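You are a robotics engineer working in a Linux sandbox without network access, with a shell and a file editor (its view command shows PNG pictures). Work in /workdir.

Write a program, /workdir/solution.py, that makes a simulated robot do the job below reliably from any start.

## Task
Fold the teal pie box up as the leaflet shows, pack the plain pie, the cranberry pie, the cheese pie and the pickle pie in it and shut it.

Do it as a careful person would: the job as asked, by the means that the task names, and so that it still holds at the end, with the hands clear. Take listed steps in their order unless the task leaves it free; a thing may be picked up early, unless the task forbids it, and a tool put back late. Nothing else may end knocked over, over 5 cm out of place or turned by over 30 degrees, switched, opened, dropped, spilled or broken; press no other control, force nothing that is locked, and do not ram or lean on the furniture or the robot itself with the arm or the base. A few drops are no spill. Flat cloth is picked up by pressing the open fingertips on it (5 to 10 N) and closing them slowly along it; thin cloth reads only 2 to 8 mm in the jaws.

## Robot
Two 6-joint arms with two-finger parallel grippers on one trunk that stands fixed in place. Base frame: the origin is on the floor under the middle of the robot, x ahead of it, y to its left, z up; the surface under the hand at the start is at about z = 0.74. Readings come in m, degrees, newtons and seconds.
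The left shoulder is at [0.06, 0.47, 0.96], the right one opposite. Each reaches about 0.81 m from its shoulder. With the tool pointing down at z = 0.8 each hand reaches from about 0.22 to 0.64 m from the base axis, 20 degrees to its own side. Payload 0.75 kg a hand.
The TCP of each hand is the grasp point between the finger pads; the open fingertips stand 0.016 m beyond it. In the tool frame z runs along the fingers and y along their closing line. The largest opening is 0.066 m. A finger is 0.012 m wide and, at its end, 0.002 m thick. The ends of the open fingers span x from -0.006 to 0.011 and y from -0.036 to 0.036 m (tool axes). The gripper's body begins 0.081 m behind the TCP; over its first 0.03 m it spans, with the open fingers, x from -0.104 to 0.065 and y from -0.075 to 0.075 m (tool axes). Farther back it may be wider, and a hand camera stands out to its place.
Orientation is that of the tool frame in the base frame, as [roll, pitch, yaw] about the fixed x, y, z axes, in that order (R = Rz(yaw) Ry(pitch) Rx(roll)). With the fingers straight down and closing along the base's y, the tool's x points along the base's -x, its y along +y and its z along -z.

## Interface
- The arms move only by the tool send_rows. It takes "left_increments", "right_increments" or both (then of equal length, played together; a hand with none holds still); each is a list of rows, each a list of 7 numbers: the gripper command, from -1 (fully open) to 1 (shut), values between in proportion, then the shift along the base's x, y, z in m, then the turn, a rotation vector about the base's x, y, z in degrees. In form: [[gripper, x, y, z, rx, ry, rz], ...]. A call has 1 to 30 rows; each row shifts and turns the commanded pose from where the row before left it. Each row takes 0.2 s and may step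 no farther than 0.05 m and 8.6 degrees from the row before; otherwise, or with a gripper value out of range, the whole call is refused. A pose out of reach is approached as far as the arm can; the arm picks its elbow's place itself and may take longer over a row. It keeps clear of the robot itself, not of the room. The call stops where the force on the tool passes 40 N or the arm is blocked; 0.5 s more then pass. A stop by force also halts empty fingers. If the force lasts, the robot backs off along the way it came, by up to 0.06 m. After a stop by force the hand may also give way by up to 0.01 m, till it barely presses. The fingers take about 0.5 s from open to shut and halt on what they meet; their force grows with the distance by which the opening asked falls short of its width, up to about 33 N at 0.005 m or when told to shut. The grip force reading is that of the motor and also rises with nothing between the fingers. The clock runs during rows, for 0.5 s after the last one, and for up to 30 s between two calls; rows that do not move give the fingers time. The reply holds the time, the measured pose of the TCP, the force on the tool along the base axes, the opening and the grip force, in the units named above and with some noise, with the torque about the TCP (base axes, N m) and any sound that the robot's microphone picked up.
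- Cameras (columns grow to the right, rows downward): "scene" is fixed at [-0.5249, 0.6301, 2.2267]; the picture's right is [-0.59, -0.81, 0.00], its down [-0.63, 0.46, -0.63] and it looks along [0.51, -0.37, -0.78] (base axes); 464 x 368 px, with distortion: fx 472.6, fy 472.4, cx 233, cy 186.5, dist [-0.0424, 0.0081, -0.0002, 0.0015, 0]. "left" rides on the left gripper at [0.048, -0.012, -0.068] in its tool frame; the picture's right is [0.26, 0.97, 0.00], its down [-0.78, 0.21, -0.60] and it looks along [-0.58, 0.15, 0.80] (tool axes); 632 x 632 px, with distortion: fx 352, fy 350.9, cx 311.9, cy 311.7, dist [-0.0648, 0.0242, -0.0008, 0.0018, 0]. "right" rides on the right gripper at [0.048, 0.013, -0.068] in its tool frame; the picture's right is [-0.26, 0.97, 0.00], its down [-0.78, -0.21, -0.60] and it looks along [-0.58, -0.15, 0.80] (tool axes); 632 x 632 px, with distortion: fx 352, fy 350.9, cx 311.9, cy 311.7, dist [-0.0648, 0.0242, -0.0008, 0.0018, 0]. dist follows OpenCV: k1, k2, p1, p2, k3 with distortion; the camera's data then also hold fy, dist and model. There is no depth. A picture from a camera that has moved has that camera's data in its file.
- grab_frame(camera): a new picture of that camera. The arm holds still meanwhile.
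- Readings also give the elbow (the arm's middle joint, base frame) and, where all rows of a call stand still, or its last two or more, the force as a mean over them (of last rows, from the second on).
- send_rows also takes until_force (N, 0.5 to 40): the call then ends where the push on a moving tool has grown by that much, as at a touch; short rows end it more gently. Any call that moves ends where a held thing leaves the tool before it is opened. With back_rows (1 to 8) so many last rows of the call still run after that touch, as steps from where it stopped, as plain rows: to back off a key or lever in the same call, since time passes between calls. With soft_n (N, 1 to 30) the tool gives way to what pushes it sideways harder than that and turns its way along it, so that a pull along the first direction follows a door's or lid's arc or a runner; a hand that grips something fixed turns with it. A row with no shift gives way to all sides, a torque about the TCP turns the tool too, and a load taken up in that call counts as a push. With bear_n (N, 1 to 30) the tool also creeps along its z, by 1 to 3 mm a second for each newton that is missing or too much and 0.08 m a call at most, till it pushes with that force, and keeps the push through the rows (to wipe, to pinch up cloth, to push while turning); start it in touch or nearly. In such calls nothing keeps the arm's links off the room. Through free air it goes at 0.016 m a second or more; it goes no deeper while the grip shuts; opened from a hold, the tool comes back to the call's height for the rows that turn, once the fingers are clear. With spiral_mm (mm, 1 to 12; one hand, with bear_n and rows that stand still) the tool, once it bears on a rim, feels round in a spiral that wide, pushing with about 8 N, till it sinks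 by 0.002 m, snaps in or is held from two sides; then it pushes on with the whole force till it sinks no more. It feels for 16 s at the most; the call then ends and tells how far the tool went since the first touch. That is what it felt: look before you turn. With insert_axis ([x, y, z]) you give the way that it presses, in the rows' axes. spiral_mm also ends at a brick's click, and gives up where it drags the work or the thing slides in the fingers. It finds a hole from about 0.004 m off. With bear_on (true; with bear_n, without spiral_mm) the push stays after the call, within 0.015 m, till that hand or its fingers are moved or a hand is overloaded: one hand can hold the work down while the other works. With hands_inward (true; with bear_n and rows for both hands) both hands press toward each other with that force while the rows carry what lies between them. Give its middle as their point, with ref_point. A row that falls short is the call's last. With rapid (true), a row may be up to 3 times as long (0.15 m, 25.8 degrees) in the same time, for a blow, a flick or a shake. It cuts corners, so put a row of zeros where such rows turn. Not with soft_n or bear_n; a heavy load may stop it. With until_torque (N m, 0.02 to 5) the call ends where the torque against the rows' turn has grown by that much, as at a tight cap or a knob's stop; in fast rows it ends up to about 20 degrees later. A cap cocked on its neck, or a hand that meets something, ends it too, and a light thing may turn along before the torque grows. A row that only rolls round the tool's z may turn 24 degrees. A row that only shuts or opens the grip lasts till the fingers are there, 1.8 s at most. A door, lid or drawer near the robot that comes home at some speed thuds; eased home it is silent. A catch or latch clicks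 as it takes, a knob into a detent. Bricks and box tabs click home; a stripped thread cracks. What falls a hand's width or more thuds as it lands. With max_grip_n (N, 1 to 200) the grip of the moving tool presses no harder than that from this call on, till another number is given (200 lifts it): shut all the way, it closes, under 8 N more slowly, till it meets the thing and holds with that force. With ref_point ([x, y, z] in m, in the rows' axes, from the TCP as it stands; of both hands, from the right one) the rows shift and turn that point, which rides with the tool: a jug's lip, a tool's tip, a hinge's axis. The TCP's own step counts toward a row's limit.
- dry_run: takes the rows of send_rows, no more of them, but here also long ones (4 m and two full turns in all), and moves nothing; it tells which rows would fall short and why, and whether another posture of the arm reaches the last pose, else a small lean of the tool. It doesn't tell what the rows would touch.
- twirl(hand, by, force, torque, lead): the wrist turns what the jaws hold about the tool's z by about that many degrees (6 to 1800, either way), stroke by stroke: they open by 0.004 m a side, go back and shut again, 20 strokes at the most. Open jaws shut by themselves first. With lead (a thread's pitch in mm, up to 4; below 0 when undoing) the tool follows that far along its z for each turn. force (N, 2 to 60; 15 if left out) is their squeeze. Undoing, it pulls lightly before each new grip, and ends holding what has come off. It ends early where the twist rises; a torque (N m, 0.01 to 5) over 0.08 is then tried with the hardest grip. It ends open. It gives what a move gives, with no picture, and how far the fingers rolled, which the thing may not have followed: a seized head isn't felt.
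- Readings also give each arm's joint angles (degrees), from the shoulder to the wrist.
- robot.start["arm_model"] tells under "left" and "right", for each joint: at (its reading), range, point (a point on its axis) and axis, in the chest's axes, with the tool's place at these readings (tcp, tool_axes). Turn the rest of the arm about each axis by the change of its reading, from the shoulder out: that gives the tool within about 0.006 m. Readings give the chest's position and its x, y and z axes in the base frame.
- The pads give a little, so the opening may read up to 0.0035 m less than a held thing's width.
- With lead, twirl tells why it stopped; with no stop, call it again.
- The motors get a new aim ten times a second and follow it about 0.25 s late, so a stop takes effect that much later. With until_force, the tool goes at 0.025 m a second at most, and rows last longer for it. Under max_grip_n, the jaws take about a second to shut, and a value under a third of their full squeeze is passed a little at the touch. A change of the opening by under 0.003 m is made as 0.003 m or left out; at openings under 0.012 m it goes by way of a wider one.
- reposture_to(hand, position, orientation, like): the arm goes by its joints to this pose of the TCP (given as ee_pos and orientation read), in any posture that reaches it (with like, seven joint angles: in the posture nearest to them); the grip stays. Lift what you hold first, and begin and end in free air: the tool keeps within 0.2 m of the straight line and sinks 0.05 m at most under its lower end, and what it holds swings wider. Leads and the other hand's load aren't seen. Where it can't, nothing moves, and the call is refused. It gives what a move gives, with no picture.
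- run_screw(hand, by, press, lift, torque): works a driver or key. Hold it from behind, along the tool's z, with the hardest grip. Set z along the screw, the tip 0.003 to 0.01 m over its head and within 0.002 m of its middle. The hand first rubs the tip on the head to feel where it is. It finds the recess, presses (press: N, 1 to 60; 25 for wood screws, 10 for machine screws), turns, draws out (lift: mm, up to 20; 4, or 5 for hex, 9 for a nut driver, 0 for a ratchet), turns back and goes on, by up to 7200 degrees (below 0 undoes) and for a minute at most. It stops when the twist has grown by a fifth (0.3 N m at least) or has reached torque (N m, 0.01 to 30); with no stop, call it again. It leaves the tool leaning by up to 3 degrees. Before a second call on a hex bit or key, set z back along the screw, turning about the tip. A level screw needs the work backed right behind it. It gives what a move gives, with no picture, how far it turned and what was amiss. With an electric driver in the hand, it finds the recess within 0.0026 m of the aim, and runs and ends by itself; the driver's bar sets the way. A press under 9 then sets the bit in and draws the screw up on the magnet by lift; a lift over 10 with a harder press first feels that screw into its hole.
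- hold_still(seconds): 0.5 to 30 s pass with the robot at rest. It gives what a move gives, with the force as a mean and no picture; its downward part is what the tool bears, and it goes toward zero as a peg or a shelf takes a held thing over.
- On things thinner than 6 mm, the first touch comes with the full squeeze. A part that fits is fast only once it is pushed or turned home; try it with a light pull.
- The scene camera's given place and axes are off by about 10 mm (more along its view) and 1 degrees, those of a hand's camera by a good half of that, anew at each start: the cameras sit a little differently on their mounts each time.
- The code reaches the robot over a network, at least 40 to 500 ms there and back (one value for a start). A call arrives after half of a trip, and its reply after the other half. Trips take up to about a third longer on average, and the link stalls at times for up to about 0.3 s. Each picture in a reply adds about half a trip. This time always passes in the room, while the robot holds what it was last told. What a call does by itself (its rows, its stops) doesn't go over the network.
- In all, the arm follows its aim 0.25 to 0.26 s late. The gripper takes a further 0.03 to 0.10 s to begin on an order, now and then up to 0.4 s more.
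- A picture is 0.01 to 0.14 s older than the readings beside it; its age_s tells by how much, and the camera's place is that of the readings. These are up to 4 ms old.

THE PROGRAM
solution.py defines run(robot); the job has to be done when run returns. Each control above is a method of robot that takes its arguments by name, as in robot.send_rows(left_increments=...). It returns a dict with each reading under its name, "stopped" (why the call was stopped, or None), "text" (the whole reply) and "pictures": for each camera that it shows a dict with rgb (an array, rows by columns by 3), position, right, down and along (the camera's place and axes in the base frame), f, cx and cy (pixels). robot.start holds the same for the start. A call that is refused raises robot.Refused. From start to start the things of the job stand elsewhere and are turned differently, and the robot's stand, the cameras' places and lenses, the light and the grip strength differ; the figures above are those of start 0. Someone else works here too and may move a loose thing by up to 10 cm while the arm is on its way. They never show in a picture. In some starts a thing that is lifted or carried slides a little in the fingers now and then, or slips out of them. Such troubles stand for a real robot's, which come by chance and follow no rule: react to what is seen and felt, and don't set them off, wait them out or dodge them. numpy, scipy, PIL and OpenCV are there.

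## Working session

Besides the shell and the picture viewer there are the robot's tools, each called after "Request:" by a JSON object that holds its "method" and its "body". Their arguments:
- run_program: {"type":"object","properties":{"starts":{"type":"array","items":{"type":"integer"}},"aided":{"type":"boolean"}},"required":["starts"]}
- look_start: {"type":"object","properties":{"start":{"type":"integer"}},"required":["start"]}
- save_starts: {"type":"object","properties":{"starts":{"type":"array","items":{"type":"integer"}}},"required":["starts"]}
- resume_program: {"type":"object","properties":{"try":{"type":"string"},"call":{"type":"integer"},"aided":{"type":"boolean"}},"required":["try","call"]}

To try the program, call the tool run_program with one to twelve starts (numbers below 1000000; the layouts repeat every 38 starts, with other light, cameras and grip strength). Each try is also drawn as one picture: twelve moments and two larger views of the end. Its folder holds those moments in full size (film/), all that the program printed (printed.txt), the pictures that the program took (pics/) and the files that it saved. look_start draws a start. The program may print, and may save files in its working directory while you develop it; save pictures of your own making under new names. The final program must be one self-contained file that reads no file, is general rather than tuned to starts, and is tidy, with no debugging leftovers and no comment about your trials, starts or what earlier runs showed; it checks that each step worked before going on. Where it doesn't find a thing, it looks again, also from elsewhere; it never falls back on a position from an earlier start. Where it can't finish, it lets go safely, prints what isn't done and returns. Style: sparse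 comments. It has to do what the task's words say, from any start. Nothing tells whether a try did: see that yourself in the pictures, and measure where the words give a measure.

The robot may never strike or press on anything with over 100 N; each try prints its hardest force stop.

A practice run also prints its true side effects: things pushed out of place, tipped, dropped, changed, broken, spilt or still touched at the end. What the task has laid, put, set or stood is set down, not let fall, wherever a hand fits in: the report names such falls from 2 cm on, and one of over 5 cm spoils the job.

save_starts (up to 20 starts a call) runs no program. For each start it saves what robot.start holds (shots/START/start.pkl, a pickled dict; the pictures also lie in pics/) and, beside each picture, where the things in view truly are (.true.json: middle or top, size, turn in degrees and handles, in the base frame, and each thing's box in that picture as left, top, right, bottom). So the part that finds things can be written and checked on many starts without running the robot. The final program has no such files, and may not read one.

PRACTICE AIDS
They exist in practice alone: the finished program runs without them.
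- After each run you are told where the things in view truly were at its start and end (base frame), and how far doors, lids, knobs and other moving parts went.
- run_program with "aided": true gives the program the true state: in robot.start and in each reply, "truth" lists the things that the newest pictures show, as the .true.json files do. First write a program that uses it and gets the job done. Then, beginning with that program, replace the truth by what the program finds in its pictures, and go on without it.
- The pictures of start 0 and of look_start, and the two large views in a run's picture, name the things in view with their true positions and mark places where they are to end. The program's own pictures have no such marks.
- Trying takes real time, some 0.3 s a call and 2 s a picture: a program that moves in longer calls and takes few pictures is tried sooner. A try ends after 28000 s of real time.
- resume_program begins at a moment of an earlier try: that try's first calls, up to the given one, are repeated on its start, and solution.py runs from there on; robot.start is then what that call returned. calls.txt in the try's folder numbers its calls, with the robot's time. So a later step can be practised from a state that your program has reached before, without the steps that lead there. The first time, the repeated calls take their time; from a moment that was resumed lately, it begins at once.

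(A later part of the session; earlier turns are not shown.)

```bash
cd /workdir && cat src/60_stroke.py src/70_fold.py
```

```text
# ---------------------------------------------------------------- planning strokes

Stop = namedtuple("Stop", "T opening push box")  # the tool's pose, its opening, the force it gives and the carton's shape
Plan = namedtuple("Plan", "cost hand finger stops hold")  # stops(box) gives the stroke; hold is the other hand's pose on the box
ORIENTATIONS = np.array([aim(slant(heading, tilt), vec(cos(spin), sin(spin), 0)) for tilt in range(0, 57, 7)
                         for heading in np.linspace(0, 360, 1 + int(45 * sin(tilt)), endpoint=False)
                         for spin in range(0, 360, 12)])
HOLDS = np.array([rot(Z * spin) @ rot(Y * tilt) @ aim(-Z, X) for spin in range(0, 360, 15) for tilt in range(-48, 49, 8)])
HOLD_FORCE = 20.0


def standing(R, opening, finger, p):
    """The tool's pose with the lowest corner of a finger (or, for 0, the point between the two) at p."""
    points = finger_points(opening, (finger,) if finger else (-1, 1)) @ R.T
    t = R @ (fingertip(opening, finger) - X * TIP_WIDTH / 2 * np.clip(5 * R[2, 0], -1, 1))
    return pose(p - vec(t[0], t[1], points[:, 2].min()), R)


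def touching(box, name, u, v, R, opening, finger, gap=0.0):
    """The tool's pose with a fingertip over the point (u, v) of a panel, so that the finger just meets its outer face."""
    F = box.frames()[name]
    T = pose(apply(F, vec(u, v, 0)) - R @ fingertip(opening, finger), R)
    P = apply(inv(F) @ T, finger_points(opening, (finger,) if finger else (-1, 1), FINE_HULL))
    lines = EDGE_LINES[NAMES.index(name)]
    over = (P[:, :2] @ lines[:, :2].T + lines[:, 2] < 0.3).all(1)
    return pose(-F[:3, 2] * (P[over, 2].max(initial=0) + CARD / 2 + gap)) @ T


def shifted(T, d):
    return pose(d) @ T


class Planner(Cell):
    """Chooses how the hands stand for a stroke, and plays it."""

    def __init__(self, robot):
        super().__init__(robot)
        self.holding = {}

    def reachable(self, hand, points, cost, opening=0.0, finger=0, orientations=ORIENTATIONS):
        """(cost, orientation) for those tool orientations with which a fingertip gets to all the points."""
        R = orientations[np.isfinite(cost)]
        T = poses(np.array(points)[:, None] - R @ fingertip(opening, finger), R)
        room = ease(inverses(hand, T) - self[hand].errors[:6]).min(0)
        bulk = np.einsum("...ij,kj->...ki", T[..., :3, :3], BALL_CENTRE[ON_HAND]) + T[..., None, :3, 3]
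        free = gap_to_blocks(bulk, BALL_RADIUS[ON_HAND], self.fixtures).min((0, 2)) > 5
        cost = cost[np.isfinite(cost)] + 6 / np.maximum(room, 1)
        return [(k, r) for k, r, ok in zip(cost, R, free & (room > 2)) if ok]

    def joints_along(self, hand, stops):
        Q = inverses(hand, np.array([s.T for s in stops]))
        smooth = np.abs(np.diff(Q, axis=0)).max(initial=0) < 90
        return Q if smooth and ease(Q - self[hand].error_at(Q[len(Q) // 2])).min() > 2 else None

    def room_along(self, hand, Q, stops, touched):
        """The least gap, beyond what is needed, between the arm and all that it is not to touch on its way."""
        least, n = np.inf, len(BALLS) - 2
        for q, stop in zip(Q, stops):
            P, radius = body(hand, q, stop.opening)
            P, radius = P[0, 2:], radius[2:]
            least = min(least, gap_to_blocks(P, radius, self.fixtures).min() - 7, (P[:n, 2] - radius[:n]).min() - TABLE - 6,
                        gap_to_blocks(P[:n], radius[:n], panel_blocks(stop.box)).min() - 5,
                        gap_to_blocks(P[n:], 0, panel_blocks(stop.box, touched)).min() - 3)
            if least < 0:
                break
        return least

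    def hold_options(self, hand, spots):
        """Ways to press the carton on the table with both open fingertips, best first, as (cost, pose in the box frame)."""
        options = []
        for k, spot in spots:
            points = [self.box.at(*spot, CARD), self.box.at(*spot, 50)]
            options += [(c, inv(self.box.T) @ standing(R, MAX_OPEN, 0, points[0]))
                        for c, R in self.reachable(hand, points, k + 0.3 * (1 + HOLDS[:, 2, 2]), MAX_OPEN, 0, HOLDS)]
        options.sort(key=lambda o: o[0])
        now = self.holding.get(hand)
        if now is not None:
            options[:0] = [(k / 2, now) for k, spot in spots if np.linalg.norm(apply(now, fingertip(0))[:2] - spot) < 8][:1]
        return options

    def choose(self, hand, options, touched, spots=None, tries=40):
        """The best of the strokes (cost, finger, stops) that fits, with a place for the other hand to hold the carton."""
        mate, n = self.other(hand), len(BALLS)
        holds = self.hold_options(mate, spots) if spots else []
        if spots and not holds:
            return None
        if holds:
            bodies, radius = body(mate, inverses(mate, np.array([self.box.T @ T for _, T in holds])), MAX_OPEN)
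            fits = (gap_to_blocks(bodies[:, 2:], radius[2:], self.fixtures).min(1) > 8) & \
                   ((bodies[:, :n, 2] - radius[:n]).min(1) > TABLE + 8)
        plans = []
        for cost, finger, make in sorted(options, key=lambda o: o[0])[:tries]:
            if len(plans) >= 5 or plans and cost > min(p.cost for p in plans):
                break
            stops = make(self.box)
            Q = self.joints_along(hand, stops)
            room = -1 if Q is None else self.room_along(hand, Q, stops, touched)
            if room < 0:
                continue
            cost += 2 / (room + 2)
            if not holds:
                plans.append(Plan(cost, hand, finger, make, None))
                continue
            swept = [(body(hand, q, s.opening), 0) for q, s in zip(Q, stops)]
            swept += [(body(hand, q + strain_of(hand, q, fingertip(s.opening, finger), s.push), s.opening), 17)
                      for q, s in list(zip(Q, stops))[::2] if s.push.any()]
            P, r = np.vstack([p[0, COARSE] for (p, _), _ in swept]), np.concatenate([r[COARSE] - k for (_, r), k in swept])
            raised = [b for s in stops[::3] + stops[-1:] for b in panel_blocks(s.box, s.box.lying())]
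            index = np.flatnonzero(fits)
            for chunk in np.array_split(index, len(index) // 25 + 1):
                chunk = chunk[gap_between(bodies[chunk][:, COARSE], radius[COARSE], P, r).min(1, initial=np.inf) > 22]
                chunk = chunk[gap_to_blocks(bodies[chunk], radius, raised).min(1, initial=np.inf) > 8]
                if len(chunk):
                    plans.append(Plan(cost + holds[chunk[0]][0], hand, finger, make, holds[chunk[0]][1]))
                    break
        return min(plans, key=lambda p: p.cost, default=None)

    def let_go(self, hand):
        if self.holding.pop(hand, None) is not None:
            self.move(hand, [self[hand].T, shifted(self[hand].T, Z * 12), shifted(self[hand].T, Z * 45)], step=8)

    def arrange(self, goals):
        """Brings one or both hands to (pose, opening) through free air, getting the other arm out of the way if need be."""
        joints = {h: self[h].joints_for(T) for h, (T, _) in goals.items()}
        order = list(goals)
        if len(order) == 2 and self.clearance(order[0], joints[order[0]], blocks=[])[0] < 25:
            order.reverse()
        for hand in order:
            mate = self.other(hand)
            if mate not in self.holding and self.clearance(hand, joints[hand], blocks=[], table=False)[0] < 4:
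                self.park(mate)
            self.go(hand, joints[hand], goals[hand][1], margin=20)

    def press_down(self, hand, hold, force=HOLD_FORCE):
        T = self.box.T @ hold
        self[hand].finger = 0
        self.move(hand, [shifted(T, Z * 8), T, (T, -Z * force)], step=6)
        self.holding[hand] = hold

    def take_up(self, plan):
        """Sets the holding hand down and brings the working hand to the start of its stroke."""
        hand, mate, first = plan.hand, self.other(plan.hand), plan.stops(self.box)[0]
        self.let_go(hand)
        if plan.hold is None or plan.hold is not self.holding.get(mate):
            self.let_go(mate)
        if plan.hold is not None and mate not in self.holding:
            self.arrange({mate: (shifted(self.box.T @ plan.hold, Z * 45), MAX_OPEN), hand: (first.T, first.opening)})
            self.press_down(mate, plan.hold)
        else:
            self.arrange({hand: (first.T, first.opening)})
        self[hand].finger = plan.finger

    def stroke(self, hand, stops, step=5.0, turn=3.0, **options):
        """Plays the stops, while a holding hand pushes back."""
        track, start = [], None
        for stop in stops:
            track += self.track(hand, [(stop.T, stop.push)], stop.opening, step, turn, start)
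            start = track[-1]
        tracks, mate = {hand: track}, self[self.other(hand)]
        if mate.hand in self.holding:
            tracks[mate.hand] = [(mate.aimed, mate.grip, -Z * HOLD_FORCE - 0.6 * push * [1, 1, 0]) for _, _, push in track]
        self.play(tracks, **options)

    def drive(self, hand, stops, panel, most=8.0):
        """Pushes a panel through the stops, harder or softer as the finger lags or leads. False if the finger slipped off."""
        arm, extra = self[hand], 0.0
        for stop in stops:
            way = stop.box.frames()[panel][:3, 2]
            self.stroke(hand, [stop._replace(push=stop.push + extra * way)], step=4)
            if arm.lag @ way < -13 or np.linalg.norm(arm.lag) > 22:
                return False
            extra = np.clip(extra + 0.8 * (arm.lag @ way) / arm.give(way), -stop.push @ way, most)
        return True

    def pause(self, seconds):
        for part in np.diff(np.r_[np.arange(0, seconds, 30), seconds]):
            self.take(self.robot.hold_still(seconds=max(float(part), 0.5)))

    def slide_box(self, target):
        """Drags the carton to a pose with two fingertips pressed on its floor. False if no hand can."""
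        way = [blend(self.box.T, target, t) for t in np.linspace(0, 1, 5)]
        force = -12 * Z + 3.6 * unit(target[:3, 3] - self.box.T[:3, 3])

        def stops(box, hold):
            shapes = [box.moved(T) for T in way]
            return [Stop(shifted(way[0] @ hold, Z * 45), MAX_OPEN, NO_FORCE, box)] + \
                [Stop(b.T @ hold, MAX_OPEN, force, b) for b in shapes] + \
                [Stop(shifted(target @ hold, Z * 45), MAX_OPEN, NO_FORCE, shapes[-1])]

        spots = [(np.hypot(x, y) / 100, vec(x, y)) for x in (-30, 0, 30) for y in (-40, 0, 40)]
        plans = [self.choose(h, [(k, 0, lambda box, hold=hold: stops(box, hold)) for k, hold in self.hold_options(h, spots)],
                             self.box.lying(), tries=150) for h in HANDS]
        plan = min(filter(None, plans), key=lambda p: p.cost, default=None)
        if plan is None:
            return False
        self.take_up(plan)
        hand, path = plan.hand, plan.stops(self.box)
        mate = self.other(hand)
        if self.clearance(hand, self.joints_along(hand, path), blocks=[], table=False).min() < 10 or \
                min(self.clearance(mate, self[mate].aimed, blocks=panel_blocks(s.box), table=False)[0] for s in path) < 15:
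            self.park(mate)
        self.press_down(hand, inv(self.box.T) @ path[1].T, 12)
        self.stroke(hand, path[1:-1], step=6, turn=1.5)
        self.box = path[-1].box
        self.let_go(hand)
        self.observe(hand)
        return True
# ---------------------------------------------------------------- folding

HOOK_OPENING = 44.0
CREASE_LENGTH = {name: 40.0 if "ear" in name else 160.0 if name[:4] in ("wing", "flap") else 176.0 for name in CREASES}

# A free edge by which a crease is folded: the panel it belongs to, the way to the crease, and places along it with their holds.
Edge = namedtuple("Edge", "crease panel inward places")


def rest_after(peak):
    return max(0.6 * (peak - 15), 0)


def side_edge(s):
    return Edge("side" + SIGN[s], "side" + SIGN[s], -s * X, [
        (vec(s * 131.85, y), [(abs(dx - 25) / 60 + abs(dy) / 25, vec(-s * dx, y + dy))
                              for dx in (0, 25, 45) for dy in (-25, 0, 25) if abs(y + dy) < 70]) for y in (-65, -30, 0, 30, 65)])


def ear_edge(s, ear):
    end = -1 if ear == "fear" else 1
    return Edge("side" + SIGN[s], ear + SIGN[s], -s * X, [
        (vec(s * 130, end * 116), [(abs(dx - 25) / 60 + (110 - y) / 40, vec(-s * dx, end * y))
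                                   for dx in (0, 25, 45) for y in (110, 90, 70)])])


def pad_cost(box, inward, finger, lean_wanted):
    """How well each tool orientation turns a finger's pad to an edge, leaning back from it like a spatula."""
    pad = -finger * ORIENTATIONS[:, :, 1]
    lean = np.degrees(np.arcsin(pad[:, 2]))
    askew = np.degrees(np.arccos(np.clip(unit(pad[:, :2]) @ box.way(*inward)[:2], -1, 1)))
    roll = np.degrees(np.arcsin(np.abs(ORIENTATIONS[:, 2, 0])))
    cost = ((lean - lean_wanted) / 16) ** 2 + (askew / 22) ** 2 + (roll / 45) ** 2
    return np.where((lean > 7) & (lean < lean_wanted + 14) & (askew < 26), cost, np.inf)


def crease_force(box, crease, p, bend):
    """The force at p that holds a crease bent so far beyond its rest."""
    F = box.frames()[crease]
    way = np.cross(F[:3, :3] @ PANELS[crease][2], p - apply(F, vec(*PANELS[crease][1], 0)))
    return way / (way @ way) * CREASE_LENGTH[crease] * np.clip(bend / 42, 0, 0.9)


def nip_stops(box, edge, place, R, finger, top, preload):
    """A fingertip presses on the cut edge of an ear and takes it up by friction, and the side with it."""
    inward = box.way(*edge.inward)
    p = box.point(edge.panel, *place, -CARD / 2)

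    def stop(p, push=NO_FORCE, shape=box):
        return Stop(standing(R, HOOK_OPENING, finger, p), HOOK_OPENING, push, shape)

    stops = [stop(p - inward * 11 + Z * 32), stop(p - inward * 7), stop(p - inward * 7, -Z * 3), stop(p, inward - Z * 2),
             stop(p, inward * preload - Z * 2)]
    for angle in np.linspace(0, top, 6)[1:]:
        shape = box.bent({edge.crease: angle, edge.panel: min(angle * 1.5, 260 / preload)})
        p = shape.point(edge.panel, *place, -CARD / 2)
        stops.append(stop(p, shape.frames()[edge.crease][:3, :3] @ (edge.inward * preload + Z), shape))
    after = box.bent({edge.crease: rest_after(top)})
    return stops + [stop(p, NO_FORCE, shape), stop(p - inward * 15 + Z * 12, NO_FORCE, after)]


def hooked(box, edge, place, R, finger, gap=0.0, depth=13.0):
    """The tool's pose with a finger reaching round a panel's free edge to its outer face."""
    F = box.frames()[edge.panel][:3, :3]
    pad = -finger * R[:, 1]
    share = pad @ F[:, 2] if pad @ F @ edge.inward > 0 else 1.0
    for d in np.arange(depth, -1, -1.0):
        T = touching(box, edge.panel, *(place + edge.inward[:2] * d * share), R, HOOK_OPENING, finger)
        if apply(T, finger_points(HOOK_OPENING))[:, 2].min() > TABLE + 0.5:
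            break
    return shifted(T, -box.way(*edge.inward) * gap)


def hook_stops(box, edge, place, R, finger, peak):
    """A finger gets behind a panel that stands ajar and folds it to the peak angle. The last four stops let it go."""
    start, pad = box.angles[edge.crease], -finger * R[:, 1]
    up = unit(np.cross(pad, box.way(*PANELS[edge.crease][2])))
    up *= np.sign(up[2])
    first = hooked(box, edge, place, R, finger, 7)
    stops = [Stop(shifted(first, up * 32), HOOK_OPENING, NO_FORCE, box), Stop(first, HOOK_OPENING, NO_FORCE, box)]
    for angle in np.r_[start, np.linspace(start + 6, peak, int((peak - start) / 14) + 2)]:
        shape = box.bent({edge.crease: angle})
        T = hooked(shape, edge, place, R, finger)
        force = crease_force(shape, edge.crease, apply(T, fingertip(HOOK_OPENING, finger)), (angle - start + 3) * (1 + (start < 25)))
        along = shape.frames()[edge.panel][:3, :3] @ edge.inward
        stops.append(Stop(T, HOOK_OPENING, force + along * np.linalg.norm(force) * np.clip(pad @ along / (pad @ unit(force)), 0, 1.5),
                          shape))
    rest = rest_after(peak)
    for angle, share in (((2 * peak + rest) / 3, 0.5), ((peak + 2 * rest) / 3, 0.2), (rest, 0)):
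        shape = box.bent({edge.crease: angle})
        T = hooked(shape, edge, place, R, finger, 6 * (angle == rest))
        stops.append(Stop(T, HOOK_OPENING, share * crease_force(shape, edge.crease, apply(T, fingertip(HOOK_OPENING, finger)), 60), shape))
    return stops + [Stop(shifted(stops[-1].T, up * 40), HOOK_OPENING, NO_FORCE, shape)]


class Folder(Planner):
    def plan_edge(self, edges, stops, angles, lean, **how):
        """The best plan, over edges, places, hands and fingers, for a stroke on a free edge; None if there is none."""
        groups, turn = [], self.box.T[:3, :3].T
        for edge in edges:
            for place, spots in edge.places:
                points = [self.box.bent({edge.crease: a}).point(edge.panel, *place) for a in angles]
                for hand in HANDS:
                    options = [(cost, finger, lambda box, R=turn @ R, finger=finger, place=place, edge=edge:
                                stops(box, edge, place, box.T[:3, :3] @ R, finger, **how))
                               for finger in (1, -1) for cost, R in self.reachable(
                                   hand, points, pad_cost(self.box, edge.inward, finger, lean), HOOK_OPENING, finger)]
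                    if options:
                        groups.append((min(o[0] for o in options), hand, options, [edge.panel, edge.crease], spots))
        best = None
        for least, *rest in sorted(groups, key=lambda g: g[0]):
            if best is None or least < best.cost:
                plan = self.choose(*rest)
                best = plan if plan and (best is None or plan.cost < best.cost) else best
        return best

    def plan_nip(self, s, top=42, preload=12):
        return self.plan_edge([ear_edge(s, "fear"), ear_edge(s, "bear")], nip_stops, (0, top), 14, top=top, preload=preload)

    def plan_hook(self, edge, peak):
        return self.plan_edge([edge], hook_stops, (self.box.angles[edge.crease], 60, peak), 25, peak=peak)

    def nip(self, plan):
        self.take_up(plan)
        self.observe(plan.hand)
        arm, stops = self[plan.hand], plan.stops(self.box)
        for part in (stops[1:3], stops[3:4], stops[4:5]):
            self.stroke(arm.hand, part, step=3.5)
        for stop in stops[5:-2]:
            self.stroke(arm.hand, [stop], step=3)
            self.trace(arm.hand)
            if np.linalg.norm(arm.lag) > 14:
                self.stroke(arm.hand, [Stop(shifted(arm.T, Z * k), arm.grip, NO_FORCE, None) for k in (10, 30)])
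                break
        else:
            self.stroke(arm.hand, stops[-2:])
            self.box = stops[-1].box
        self.observe(arm.hand)

    def hook(self, plan, panel, seconds):
        self.take_up(plan)
        self.observe(plan.hand)
        arm, stops = self[plan.hand], plan.stops(self.box)
        self.stroke(arm.hand, stops[1:2])
        if self.drive(arm.hand, stops[2:-4] + stops[-5:-4], panel):
            self.trace(arm.hand)
            self.pause(seconds)
            self.stroke(arm.hand, stops[-4:], step=7)
            self.box = stops[-1].box
        else:
            self.stroke(arm.hand, [Stop(shifted(arm.T, Z * k), arm.grip, NO_FORCE, None) for k in (10, 40)])
        self.observe(arm.hand)
```

```bash
cd /workdir && cat src/30_vision.py src/35_find.py
```

```text
# ---------------------------------------------------------------- pictures

class View:
    """An undistorted picture with the camera's pose."""

    def __init__(self, picture):
        rgb = np.ascontiguousarray(picture["rgb"][..., :3])
        self.f, self.c = vec(picture["f"], picture.get("fy", picture["f"])), vec(picture["cx"], picture["cy"])
        K = np.array([[self.f[0], 0, self.c[0]], [0, self.f[1], self.c[1]], [0, 0, 1]])
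        self.rgb = cv2.undistort(rgb, K, np.asarray(picture.get("dist", np.zeros(5)), float))
        axes = np.stack([picture["right"], picture["down"], picture["along"]], 1)
        self.T = pose(np.asarray(picture["position"]) * 1000, Rotation.from_matrix(axes).as_matrix())
        smooth = cv2.GaussianBlur(self.rgb.astype(np.float32), (0, 0), 0.7)
        grey = smooth.mean(-1)
        plain = (grey > np.percentile(grey, 70)) & (np.ptp(smooth, axis=-1) < 0.25 * grey) & (grey < 250)
        if plain.sum() > 3000:
            white = np.median(smooth[plain], 0)
            smooth *= white.mean() / white
        self.colour = smooth
        self.grey = smooth.mean(-1)
        self.chroma = (smooth[..., 1] + smooth[..., 2]) / 2 - smooth[..., 0]
        self.teal = self.chroma / (self.grey + 12)
        self.hidden = np.zeros(self.grey.shape, np.uint8)

    def hide(self, points, margin):
        """Marks what a convex thing covers."""
        points = points[(points - self.T[:3, 3]) @ self.T[:3, 2] > 8]
        if len(points) > 2:
            hull = cv2.convexHull(np.clip(self.project(points), -9000, 9000).astype(np.int32))
            cv2.fillPoly(self.hidden, [hull], 1)
            cv2.polylines(self.hidden, [hull], True, 1, 2 * margin)

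    def project(self, P, T=None):
        p = apply(inv(self.T if T is None else T), P)
        return p[..., :2] / np.maximum(p[..., 2:], 1e-3) * self.f + self.c

    def rays(self, u, T=None):
        u = np.asarray(u, float)
        d = np.concatenate([(u - self.c) / self.f, np.ones_like(u[..., :1])], -1)
        return unit(d @ (self.T if T is None else T)[:3, :3].T)

    def on_plane(self, u, z):
        d = self.rays(u)
        return self.T[:3, 3] + d * ((z - self.T[2, 3]) / d[..., 2:])

    def inside(self, u, margin=3):
        return ((u > margin) & (u < vec(*self.grey.shape[::-1]) - 1 - margin)).all(-1)


def sample(image, u):
    return map_coordinates(image, [u[..., 1], u[..., 0]], order=1, mode="nearest")


def visible_edges(view, T, frames):
    """The points at which a camera at T sees teal end: place, pixel, outward normal, panel and whether the teal stops there."""
    F = frames[EDGE_OWNER]
    P = np.einsum("nij,nj->ni", F[:, :3, :3], EDGE_POINTS) + F[:, :3, 3]
    out, up = np.einsum("nij,nj->ni", F[:, :3, :3], EDGE_NORMALS), F[:, :3, 2]
    u = view.project(P, T)
    keep = view.inside(u, 8) & ((P - T[:3, 3]) @ T[:3, 2] > 25)
    keep[keep] = sample(view.hidden, u[keep]) == 0
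    P, out, up, owner, cut = (np.concatenate([a[keep], a[keep]]) for a in (P, out, up, EDGE_OWNER, EDGE_CUT))
    up[:len(up) // 2] *= -1
    P = P + up * CARD / 2
    u, sight = view.project(P, T), unit(T[:3, 3] - P)
    n = unit(view.project(P + np.cross(up, out), T) - u)[:, ::-1] * [1, -1]
    width = ((view.project(P - up * CARD, T) - u) * n).sum(1)
    front = (sight * up).sum(1) > 0.05
    rim = cut & ((sight * out).sum(1) > 0) & (np.abs(width) > np.where(front, 1.8, 3.0))
    n *= np.sign(np.where(rim, width, ((view.project(P + out, T) - u) * n).sum(1)))[:, None]
    P, u, n, owner, rim = (a[front | rim] for a in (P, u, n, owner, rim))
    depth = np.linalg.norm(P - T[:3, 3], axis=1)
    near, far, own, within = (first_hit(frames, T[:3, 3], view.rays(u + n * k, T))[0] for k in (2.5, 7, -1, -3.5))
    clear = (near > depth + 8) & (np.isinf(near) == np.isinf(far)) & (far > depth + 8)
    keep = (own > depth - 5) & np.isfinite(own + within) & (clear | rim & (near > depth - 3))
    return P[keep], u[keep], n[keep], owner[keep], (np.isinf(near) | rim)[keep]


def find_edges(view, u, n, free, reach):
    """How many pixels along its normal each edge really lies, and how far that is to be trusted."""
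    k = np.arange(-reach - 3, reach + 3.01, 0.5)
    S = u[:, None] + n[:, None] * k[None, :, None]
    chroma, teal, grey = sample(view.chroma, S), sample(view.teal, S), sample(view.grey, S)
    seen = view.inside(S, 4) & (sample(view.hidden, S) == 0)
    card_within = teal[:, 1:-11] > 0.25
    drop = (chroma[:, 4:-8] - chroma[:, 8:-4]) / (chroma[:, 1:-11].clip(0) + 12)
    outer = drop.clip(0, 0.7) * (card_within & (np.minimum(teal[:, 9:-3], teal[:, 12:]) < 0.55 * teal[:, 1:-11]))
    step = np.abs(grey[:, 7:-5] - grey[:, 5:-7]) / (grey[:, 6:-6] + 20)
    inner = 4 * step * (card_within & (teal[:, 11:-1] > 0.25))
    profile = np.where(free[:, None], chroma[:, 4:-8] - chroma[:, 8:-4], step)
    peak = (profile >= np.roll(profile, 1, 1)) & (profile >= np.roll(profile, -1, 1))
    score = np.where(free[:, None], outer, inner) * peak * seen[:, :-12] * seen[:, 12:] / (1 + (k[6:-6] / (reach + 2)) ** 2)
    i, j = np.arange(len(u)), score.argmax(1)
    found = (score[i, j] > 0.12) & (j > 0) & (j < score.shape[1] - 1)
    j = np.clip(j, 1, score.shape[1] - 2)
    a, b, c = (profile[i, j + d] for d in (-1, 0, 1))
    offset = k[6:-6][j] + 0.5 * np.clip(0.5 * (a - c) / np.minimum(a - 2 * b + c, -1e-6), -1, 1)
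    return offset, found * np.where(free, 1.0, 0.2)


def fit_carton(views, carton, camera_sd=(3.0, 1.0), place_sd=(5.0, 3.0), angle_sd=None, reaches=(24, 16, 10, 6, 4, 3, 3)):
    """Fits the carton, and each camera's pose, to the edges in the pictures. Returns the carton, the poses and details."""
    angle_sd = angle_sd or {}
    sd = np.r_[place_sd[0], place_sd[0], place_sd[1], [angle_sd.get(c, 0.05) for c in CREASES],
               np.tile(np.repeat(camera_sd, 3), len(views))]
    m = 3 + len(CREASES)
    x = np.zeros(len(sd))

    def state():
        c = carton.bent({name: carton.angles[name] + d for name, d in zip(CREASES, x[3:m])})
        c.T = pose(c.T[:3, 3] + [x[0], x[1], 0], rot(Z * x[2]) @ c.T[:3, :3])
        return c, [pose(v.T[:3, 3] + d[:3], rot(d[3:]) @ v.T[:3, :3]) for v, d in zip(views, x[m:].reshape(-1, 6))]

    for reach in reaches:
        now, cameras = state()
        by_name = now.frames()
        frames = np.array(list(by_name.values()))
        axes = np.array([by_name[c][:3, :3] @ PANELS[c][2] for c in CREASES])
        pivots = np.array([apply(by_name[c], vec(*PANELS[c][1], 0)) for c in CREASES])
        rows = []
        for i, (view, T) in enumerate(zip(views, cameras)):
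            P, u, n, owner, free = visible_edges(view, T, frames)
            offset, weight = find_edges(view, u, n, free, reach)
            p = apply(inv(T), P)
            g = n * view.f / p[:, 2:]
            g = np.c_[g, -(g * p[:, :2]).sum(1) / p[:, 2]] @ T[:3, :3].T
            J = np.zeros((len(P), len(x)))
            J[:, :2], J[:, 2] = g[:, :2], np.radians(np.cross(P - now.T[:3, 3], g)[:, 2])
            J[:, 3:m] = np.radians((np.cross(axes, P[:, None] - pivots) * g[:, None]).sum(-1)) * MOVED_BY[owner]
            J[:, m + 6 * i:m + 6 * i + 6] = -np.c_[g, np.radians(np.cross(P - T[:3, 3], g))]
            rows.append((J, offset, weight, owner, np.full(len(P), i)))
        J, offset, weight, owner, source = (np.concatenate(a) for a in zip(*rows))
        dx, scale = np.zeros(len(x)), 0.25 * reach + 0.3
        for width in (3 * scale, 1.5 * scale, scale, scale):
            w = weight / (1 + ((offset - J @ dx) / width) ** 2) ** 2 / (2.5 * scale) ** 2
            H = J.T @ (J * w[:, None]) + np.diag(sd ** -2.0)
            dx = np.linalg.solve(H, J.T @ (w * offset) - x / sd ** 2)
        x += dx
    good = (weight > 0) & (np.abs(offset - J @ dx) < 1.5)
    cov = np.linalg.inv(H)
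    now, cameras = state()
    return now, cameras, {
        "hits": int(good.sum()), "found": int((weight > 0).sum()), "sought": len(weight), "cov": cov,
        "score": float((weight * good).sum()),
        "view_hits": np.bincount(source[good], minlength=len(views)),
        "panel_hits": dict(zip(NAMES, np.bincount(owner[good], minlength=len(NAMES)))),
        "angle_sd": dict(zip(CREASES, np.sqrt(np.diag(cov))[3:m])),
    }
# ---------------------------------------------------------------- finding the fingers and the blank

TIP_X, TIP_Z, TIP_WIDTH, TIP_THICK, MAX_OPEN = 3.1, 16.0, 9.6, 2.6, 66.0
NOMINAL_MOUNT = {"left": pose((47.3, -12.7, -67.6), rot((-31.15, -23.98, 72.44))),
                 "right": pose((47.3, 12.6, -67.2), rot((-25.66, -33.37, 100.8)))}
MOUNT_SD = vec(4.0, 4.0, 5.5, 0.4, 0.4, 0.4)


def _finger_lines():
    a, b = TIP_X - TIP_WIDTH / 2, TIP_X + TIP_WIDTH / 2
    lines = ((vec(b, 35.35, TIP_Z), vec(0.206, 0.425, -1), np.arange(2, 36, 2.0)),
             (vec(a, 32.73, TIP_Z), vec(-0.362, 0.101, -1), np.arange(2, 50, 2.0)),
             (vec(a, 32.73, TIP_Z), X, np.arange(1.5, 8.6, 0.5)))
    both = [((p + d * k) * [1, s, 1], d * [1, s, 1]) for s in (-1, 1) for p, d, ks in lines for k in ks]
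    return np.array([p for p, _ in both]), np.array([d for _, d in both])


FINGER_POINTS, FINGER_WAYS = _finger_lines()


def mounted(hand, d):
    return pose(NOMINAL_MOUNT[hand][:3, 3] + d[:3], rot(d[3:]) @ NOMINAL_MOUNT[hand][:3, :3])


def fit_mount(hand, views):
    """The camera's offset on its hand from the outline of the open fingers, with its information matrix."""
    P = FINGER_POINTS
    core = np.c_[P[:, 0] * 0 + TIP_X, np.sign(P[:, 1]) * (34 + (18 - P[:, 2]) * 0.25), P[:, 2] - 2]
    darkest = np.max([v.grey for v in views], 0)
    view = views[0]

    def outline(d):
        T = mounted(hand, d)
        u = view.project(P, T)
        n = unit(view.project(P + 0.1 * FINGER_WAYS, T) - u)[:, ::-1] * [1, -1]
        return u, n * np.sign(((u - view.project(core, T)) * n).sum(1))[:, None]

    shade, n = np.log(cv2.GaussianBlur(darkest, (0, 0), 2.5) + 10), outline(np.zeros(6))[1]
    steps = np.arange(-16, 16.1, 1.0)
    shifts = np.stack(np.meshgrid(steps, steps, steps[::2]), -1).reshape(-1, 3)
    u = view.project(P[::3] - shifts[:, None], NOMINAL_MOUNT[hand])
    contrast = np.minimum(sample(shade, u + 3 * n[::3]) - sample(shade, u - 3 * n[::3]), 0.8).mean(1)
    d = np.r_[shifts[contrast.argmax()], 0, 0, 0]
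    for reach in (8, 5, 3, 3):
        u, n = outline(d)
        k = np.arange(-reach - 4, reach + 4.01, 0.5)
        g = sample(darkest, u[:, None] + n[:, None] * k[None, :, None])
        rise = (g[:, 9:-7] - g[:, 7:-9]) * (g[:, :-16] < 0.6 * g[:, 16:])
        peak = rise * (rise > 0.6 * rise.max(1, keepdims=True))
        offset = (peak * k[8:-8]).sum(1) / (peak.sum(1) + 1e-6)
        found = (rise.max(1) > 8) & view.inside(u, 10)
        J = np.stack([((outline(d + 0.01 * e)[0] - u) * n).sum(1) / 0.01 for e in np.eye(6)], 1)
        step, scale = np.zeros(6), 0.15 * reach
        for _ in range(4):
            w = found / (1 + ((offset - J @ step) / scale) ** 2) / (3 * scale) ** 2
            H = J.T @ (J * w[:, None]) + np.diag(MOUNT_SD ** -2.0)
            step = np.linalg.solve(H, J.T @ (w * offset) - d / MOUNT_SD ** 2)
        d = d + step
    if (found & (np.abs(offset - J @ step) < 0.7)).mean() < 0.6:
        return np.zeros(6), np.diag(MOUNT_SD ** -2.0)
    return d, np.linalg.inv(np.linalg.inv(H) + np.diag(vec(0.2, 0.2, 0.4, 0.05, 0.05, 0.05) ** 2))


CELL = 5.0
GRID = np.stack(np.meshgrid(np.arange(-50, 850, CELL), np.arange(-500, 750, CELL), [TABLE + CARD], indexing="ij"), -1)[:, :, 0]


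def table_map(view):
    """The table seen from above: 1 where it is teal, -1 where it is bare, 0 where the picture does not tell."""
    u = view.project(GRID)
    seen = view.inside(u) & ((GRID - view.T[:3, 3]) @ view.T[:3, 2] > 30)
    teal, grey = sample(view.teal, u), sample(view.grey, u)
    bright = grey > 0.45 * np.percentile(view.grey, 90)
    return (seen * (((teal > 0.28) & (grey > 35)) * 1.0 - ((teal < 0.15) & bright))).astype(np.float32)


def blank_guesses(evidence, yaws, count):
    """The best places of the flat blank in a table map, as (score, x, y, yaw)."""
    half, found = 76, []
    for yaw in yaws:
        shape = np.zeros((2 * half + 1,) * 2, np.uint8)
        for outline in OUTLINES:
            corners = (outline - [0, 80]) @ rot(Z * yaw)[:2, :2].T / CELL + half
            cv2.fillPoly(shape, [np.round(corners[:, ::-1] * 8).astype(np.int32)], 1, shift=3)
        kernel = 2.0 * shape - cv2.dilate(shape, np.ones((9, 9), np.uint8))
        score = cv2.filter2D(evidence, -1, kernel.astype(np.float32), borderType=cv2.BORDER_CONSTANT)
        i = np.unravel_index(score.argmax(), score.shape)
        found.append((score[i], *(GRID[i] - rot(Z * yaw) @ vec(0, 80, 0))[:2], yaw))
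    best = []
    for guess in sorted(found, reverse=True):
        if all(abs(wrap(guess[3] - other[3])) > 20 for other in best):
            best.append(guess)
    return best[:count]


WIDE_SEARCH = (44, 34, 24, 16, 10, 6, 4, 3, 3)


def sight_blank(view, yaws, count=1):
    """The camera's pose relative to the flat blank, with the details of the fit; None if the blank is not made out."""
    fits = []
    for _, x, y, yaw in blank_guesses(table_map(view), yaws, count):
        carton, (T,), info = fit_carton([view], Carton(x, y, yaw), (15.0, 4.0), (0.01, 0.01), reaches=WIDE_SEARCH)
        fits.append((info["hits"], inv(carton.T) @ T, carton, info))
    hits, relative, carton, info = max(fits, key=lambda f: f[0])
    return (relative, carton, info) if hits > 70 and hits > 0.8 * info["found"] else None
```

```bash
cd /workdir && cat dev/build.py dev/devlog.py dev/exp/util.py dev/exp/e2.py dev/off.py dev/lib.py dev/p.sh dev/an8.py
```

```text
"""build.py [EXP [RUN:CKPT]]"""
import sys, glob, base64, pickle
parts=[open(f).read() for f in sorted(glob.glob('/workdir/src/*.py'))]
if len(sys.argv)>1:
    res=''
    if len(sys.argv)>2:
        r,name=sys.argv[2].split(':'); f=glob.glob(f'/workdir/runs/{r if "_" in r else "%03d_"%int(r)}*/ck_{name}.pkl')[0]; b=open(f,'rb').read(); res=base64.b64encode(b).decode()
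        print('resume',f,'call',pickle.loads(b)['n'])
    parts.append(f'RESUME="{res}"\n'+open('/workdir/dev/devlog.py').read()); parts.append(open('/workdir/dev/exp/util.py').read()); parts.append(open(f'/workdir/dev/exp/{sys.argv[1]}.py').read())
open('/workdir/solution.py','w').write('\n\n'.join(p.rstrip('\n')+'\n' for p in parts))
compile(open('/workdir/solution.py').read(),'solution.py','exec')
import pickle as _pk, base64 as _b64
np.set_printoptions(precision=1, suppress=True, linewidth=200)
class Logged:
    def __init__(s, robot):
        s.robot, s.start, s.Refused, s.f, s.n, s.truth, s.note = robot, robot.start, robot.Refused, open('log.pkl', 'wb'), 0, {}, None
        s.put('start', {}, robot.start)
    def put(s, name, kw, r):
        for t in r.get('truth', []) or []: s.truth[t['name'].replace('teal pie box ', '')] = dict(t, n=s.n)
        r = dict(r); r['pictures'] = {k: dict(c, rgb=cv2.imencode('.png', c['rgb'])[1].ravel()) for k, c in r.get('pictures', {}).items()}
        _pk.dump(dict(name=name, kw=kw, reply=r, n=s.n, note=s.note() if s.note else None), s.f); s.f.flush()
    def __getattr__(s, name):
        def call(**kw):
            r = getattr(s.robot, name)(**kw); s.n += 1; s.put(name, kw, r); return r
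        return call
def _state(c):
    d={k:v for k,v in c.__dict__.items() if k not in ('robot','arms','box')}
    d['arms']={h:dict(c[h].__dict__) for h in HANDS}; d['box']=None if c.box is None else (c.box.T,dict(c.box.angles)); d['n']=c.robot.n; d['truth']=c.robot.truth
    return d
def ckpt(c,name):
    _pk.dump(_state(c),open(f'ck_{name}.pkl','wb')); print('CKPT',name,c.robot.n)
def begin(robot,cls=None):
    robot=Logged(robot); c=(cls or Cell)(robot)
    if RESUME:
        d=_pk.loads(_b64.b64decode(RESUME)); robot.n=d.pop('n'); robot.truth=d.pop('truth')
        for h,a in d.pop('arms').items(): c[h].__dict__.update(a)
        T,ang=d.pop('box'); c.box=Carton(0,0,0,ang); c.box.T=T; c.__dict__.update(d)
    robot.note=lambda:dict(box=None if c.box is None else (c.box.T.copy(),dict(c.box.angles)),**{h:dict(errors=c[h].errors,mount=c[h].mount,aimed=c[h].aimed,command=c[h].command) for h in HANDS})
    return c
TNAME={'side-':'left side','side+':'right side','fear-':'left front ear','fear+':'right front ear','bear-':'left back ear','bear+':'right back ear','front':'front wall','ridge':'wall top','inner':'inner wall','back':'back wall','lid':'lid','wing-':'left lid wing','wing+':'right lid wing','flap':'lid flap'}
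def tangles(c):
    t=c.robot.truth; n=c.robot.n
    b=t.get('teal pie box')
    return (f"{np.array(b['centre'])*1000} {b['yaw']:.0f}{'/%d'%b['tilt'] if b['tilt'] else ''} " if b and b['n']==n else '')+' '.join(f"{k}={t[v]['now']:.0f}" for k,v in TNAME.items() if v in t and t[v]['n']==n and abs(t[v]['now'])>0.4)
FING={}
def show(c,tag,cam=None):
    if cam: c.look(cam)
    s=' | '.join(f"{h[0]} tip {apply(inv(c.box.T),c[h].tip(FING.get(h,0)))} lag {inv(c.box.T)[:3,:3]@apply(c[h].goal-c[h].T,Z*TIP_Z)} F {inv(c.box.T)[:3,:3]@c[h].force}" for h in HANDS if np.abs(c[h].aimed-PARK).max()>1)
    print(c.robot.n,tag,s,'||',tangles(c) if cam else '')
import time as _t
def lagof(c,h): return inv(c.box.T)[:3,:3]@c[h].lag
def desc(c,plan):
    if plan is None: return print('no plan')
    s=plan.stops(c.box); T=inv(c.box.T)@s[1].T; Q=c.joints_along(plan.hand,s); hold=plan.hold; I=lambda v:np.round(v).astype(int).tolist()
    print(f'PLAN {plan.cost:.2f} {plan.hand} at {I(T[:3,3])} z {I(T[:3,2]*100)} y {I(T[:3,1]*100)} ease {-1 if Q is None else ease(Q).min():.0f}', '' if hold is None else f'hold {I(hold[:2,3])} z {I(hold[:3,2]*100)} y {I(hold[:2,1]*100)}')
class Dev(globals().get('Job',Folder)):
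    def observe(c,hand,*a,**k):
        v=c.look(hand); t=c.robot.truth
        ang={k:t[n]['now'] for k,n in TNAME.items() if n in t and t[n]['n']==c.robot.n}
        b,(T,),info=fit_carton([v],c.box.bent(ang),(1.0,0.2),(8.0,4.0),{k:3.0 for k,a in c.box.bent(ang).angles.items() if abs(a)>5},reaches=WIDE_SEARCH)
        print(c.robot.n,' see',hand[0],b.T[:2,3],round(b.yaw,1),f"{info['hits']}/{info['sought']}",'||',tangles(c))
        c.box=b.bent(c.box.angles|ang) if info['hits']>40 else c.box.bent(ang)
    def trace(c,hand,tag=''): tr(c,hand,f'  {tag} lag {lagof(c,hand)} F {(inv(c.box.T)[:3,:3]@c[hand].push)}')
    def take_up(c,plan): desc(c,plan); super().take_up(plan)
def tr(c,cam,tag=''):
    c.look(cam); print(c.robot.n,tag,'||',tangles(c))
def start27(robot,cls=None):
    c=begin(robot,cls or Dev)
    if len(c.fixtures)==1:
        c.fixtures=[PLATFORM,block(pose((415,-309,TABLE),rot(Z*100)),(-95,-95,0),(95,95,8)),block(pose((415,-309,TABLE),rot(Z*100)),(-72,-72,0),(72,72,37)),
                    block(pose((560,60,TABLE),rot(Z*-8)@rot(Y*35)),(0,-220,0),(50,220,320))]
    return c
def low(c,h,q=None):
    P=apply(inv(c.box.T)@(c[h].T if q is None else c[h].pose_at(q)),finger_points(c[h].opening)); return P[P[:,2].argmin()]
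def hook_stops(box, edge, place, R, finger, peak):
    start = box.angles[edge.crease]
    first = hooked(box, edge, place, R, finger, 7)
    up=unit(np.cross(-finger*R[:,1],box.way(*PANELS[edge.crease][2]))); up*=np.sign(up[2])
    stops = [Stop(shifted(first, up * 32), HOOK_OPENING, NO_FORCE, box), Stop(first, HOOK_OPENING, NO_FORCE, box)]
    pad=-finger*R[:,1]
    for angle in np.r_[start,np.linspace(start+6, peak, int((peak - start) / 13) + 2)]:
        shape = box.bent({edge.crease: angle})
        T = hooked(shape, edge, place, R, finger)
        force = crease_force(shape, edge.crease, apply(T, fingertip(HOOK_OPENING, finger)), 176)
        along=shape.frames()[edge.panel][:3,:3]@edge.inward
        force=force*np.clip((angle-start+3)/40,0,1)*1.3
        force=force+along*np.linalg.norm(force)*np.clip(pad@along/(pad@unit(force)),0,1.5) if pad@along>0 else force
        stops.append(Stop(T, HOOK_OPENING, force, shape))
    rest = max(peak - 60, 10)
    for angle, share in ((peak - (peak - rest) / 3, 0.4), ((peak + 2 * rest) / 3, 0), (rest, 0)):
        shape = box.bent({edge.crease: angle})
        stops.append(Stop(hooked(shape, edge, place, R, finger, 5 * (angle == rest)), HOOK_OPENING, stops[-1].push * share, shape))
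    return stops + [Stop(shifted(stops[-1].T, up * 40), HOOK_OPENING, NO_FORCE, shape)]
def drive(c,h,stops,e,verbose):
    extra=0
    for s in stops:
        n=s.box.frames()[e.panel][:3,2]
        c.stroke(h,[s._replace(push=s.push+extra*n)],step=4)
        lag=c[h].lag; g=c[h].give(n)
        if verbose or s is stops[-1]: tr(c,h,f'  aim {s.box.angles[e.crease]:.0f} Fn {(s.push@n+extra):.1f} lag n {lag@n:.1f} {inv(c.box.T)[:3,:3]@lag} give {g:.1f}')
        if np.linalg.norm(lag)>16: raise Trouble('slipped')
        extra=np.clip(extra+0.8*(lag@n)/g,-4,10)
def run(robot):
    c=start27(robot); e=side_edge(1); c.quiet=1; c.observe("right")
    for i,(peak,secs) in enumerate(((95,[15,45]),(120,[0]),(140,[0]),(140,[10]),(140,[50]))):
        plan = c.plan_edge(e, hook_stops, (c.box.angles[e.crease], 60, peak), peak=peak)
        c.take_up(plan); h=plan[1]; c.observe(h); stops=plan[2]()
        c[h].finger=1 if (inv(c.box.T)@stops[1].T)[0,1]>0 else -1
        c.stroke(h,stops[1:2]); drive(c,h,stops[2:-4],e,i==2)
        for s in secs:
            if s: [c.take(c.robot.hold_still(seconds=s/2)) for _ in (0,1)]; tr(c,h,f' held lag {lagof(c,h)}')
        c.stroke(h,stops[-4:],step=7); c.observe(h)
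        if peak>100 or secs[0]: c.take(c.robot.hold_still(seconds=30)); tr(c,h,' later')
        ckpt(c,f'p{i}')
"""offline planning test: loads a checkpoint without a robot"""
exec(open('/workdir/dev/lib.py').read())
import base64,time
def offline(ck,start=27):
    global RESUME
    r,name=ck.split(':'); RESUME=base64.b64encode(open(_g.glob(f'/workdir/runs/{r if "_" in r else "%03d_"%int(r)}*/ck_{name}.pkl')[0],'rb').read()).decode()
    exec(open('/workdir/dev/devlog.py').read(),globals()); exec(open('/workdir/dev/exp/util.py').read(),globals())
    class R: start=pickle.load(open(f'/workdir/shots/27/start.pkl','rb')); Refused=Exception
    os.chdir('/tmp'); return start27(R())
import glob as _g, pickle, json, sys, os
for _f in sorted(_g.glob('/workdir/src/*.py')): exec(compile(open(_f).read(),_f,'exec'))
np.set_printoptions(precision=2,suppress=True,linewidth=170)
def lastrun(k=-1): return sorted(_g.glob('/workdir/runs/*'),key=lambda s:int(os.path.basename(s).split('_')[0]))[k]
def rundir(n): return _g.glob(f'/workdir/runs/{int(n):03d}_*')[0]
def loadlog(d):
    out=[]
    with open(d+'/log.pkl','rb') as f:
        while True:
            try: out.append(pickle.load(f))
            except EOFError: break
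    for e in out:
        for c in e['reply'].get('pictures',{}).values():
            if c['rgb'].ndim==1: c['rgb']=cv2.imdecode(c['rgb'],1)
    return out
def truth_of(s):
    T={}
    for cam in ['left','scene','right']:
        for t in json.load(open(f'/workdir/shots/{s}/pics/000_{cam}.true.json'))['things']: T[t['name']]=t
    return T
def rd(r,h): return pose(np.array(r[h+'_ee_pos'])*1000,Rotation.from_euler('xyz',r[h+'_orientation'],degrees=True).as_matrix())
def draw(view,carton,T=None,tag=''):
    T=view.T if T is None else T
    im=view.rgb[...,::-1].copy(); P,u,n,o,free=visible_edges(view,T,np.array(list(carton.frames().values())))
    for a,f in zip(u,free): cv2.circle(im,tuple(np.round(a*8).astype(int)),8,(0,0,255) if f else (0,255,255),-1,cv2.LINE_AA,3)
    im[view.hidden>0]=im[view.hidden>0]*0.7+[50,0,0]
    cv2.putText(im,str(tag),(5,im.shape[0]-10),0,0.8,(0,255,255),2)
    return im
def montage(ims,cols,w,name='m'):
    ims=[cv2.resize(i,(w,int(w*i.shape[0]/i.shape[1])),interpolation=cv2.INTER_AREA if w<i.shape[1] else cv2.INTER_CUBIC) for i in ims]
    H=max(i.shape[0] for i in ims); ims=[np.pad(i,((0,H-i.shape[0]),(0,0),(0,0))) for i in ims]
    while len(ims)%cols: ims.append(np.zeros_like(ims[0]))
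    cv2.imwrite(f'/workdir/view/{name}.png',np.vstack([np.hstack(ims[i:i+cols]) for i in range(0,len(ims),cols)]))
TP=np.load('/workdir/dev/truepose.npy')*[1000,1000,180/np.pi]
TNAME={'side-':'left side','side+':'right side','fear-':'left front ear','fear+':'right front ear','bear-':'left back ear','bear+':'right back ear','front':'front wall','ridge':'wall top','inner':'inner wall','back':'back wall','lid':'lid','wing-':'left lid wing','wing+':'right lid wing','flap':'lid flap'}
def views_of(run,which=None):
    """(n, camera, view with the model's pose, truth dict so far, note)"""
    last,truth=None,{}
    for e in loadlog(rundir(run) if not isinstance(run,str) else run):
        r=e['reply']
        for t in r.get('truth',[]) or []: truth[t['name'].replace('teal pie box ','')]=dict(t,n=e['n'])
        if 'left_ee_pos' in r: last=r
        if e['name']=='grab_frame' and (which is None or e['n'] in which):
            h=e['kw']['camera']; v=View(r['pictures'][h])
            if h in HANDS: A=Arm(h,last); A.errors=e['note'][h]['errors']; v.T=A.T@e['note'][h]['mount']; v.arm=A
            for g in HANDS:
                A=Arm(g,last); A.errors=e['note'][g]['errors']; A.cover(v,g==h)
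            yield e['n'],h,v,dict(truth),e['note']
def tang(truth): return {k:truth[n]['now'] for k,n in TNAME.items() if n in truth}
#!/bin/bash
d=$(ls -d /workdir/runs/* | sort | tail -1); [ -n "$1" ] && d=$(ls -d /workdir/runs/$(printf %03d $((10#$1)))_* | head -1)
sed -e 's/  */ /g' -e 's/\. / /g' -e 's/\.\]/]/g' -e 's/\[ /[/g' -e 's/ 741\] yaw/]/' -e 's/\.0 tilt 0//' $d/printed.txt | cut -c1-230
exec(open('/workdir/dev/lib.py').read())
L=loadlog(rundir(sys.argv[1])); a,b=int(sys.argv[2]),int(sys.argv[3])
for e in L:
    if not a<=e['n']<=b: continue
    r=e['reply']; nt=e['note']
    if e['name']=='grab_frame':
        t={x['name'].replace('teal pie box ',''):x for x in r['truth']}
        print(e['n'],'pic',t.get('teal pie box',{}).get('centre'),t.get('right side',{}).get('now'),'model',nt['box'][0][:2,3],atan(nt['box'][0][1,0],nt['box'][0][0,0])); continue
    s=''
    for h in HANDS:
        A=Arm(h,r); A.errors=nt[h]['errors']; B=inv(nt['box'][0])
        T=A.T; P=apply(B@T,finger_points(A.opening)); low=P[P[:,2].argmin()]
        G=apply(B@A.pose_at(nt[h]['aimed']),finger_points(A.opening))[P[:,2].argmin()]
        s+=f" | {h[0]} low {low.round(1)} aim {G.round(1)} F {(B[:3,:3]@A.force).round(0)} o {A.opening:.0f}"
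    print(e['n'],len(next(iter(e['kw'].values()))) if e['name']=='send_rows' else '',s)
```

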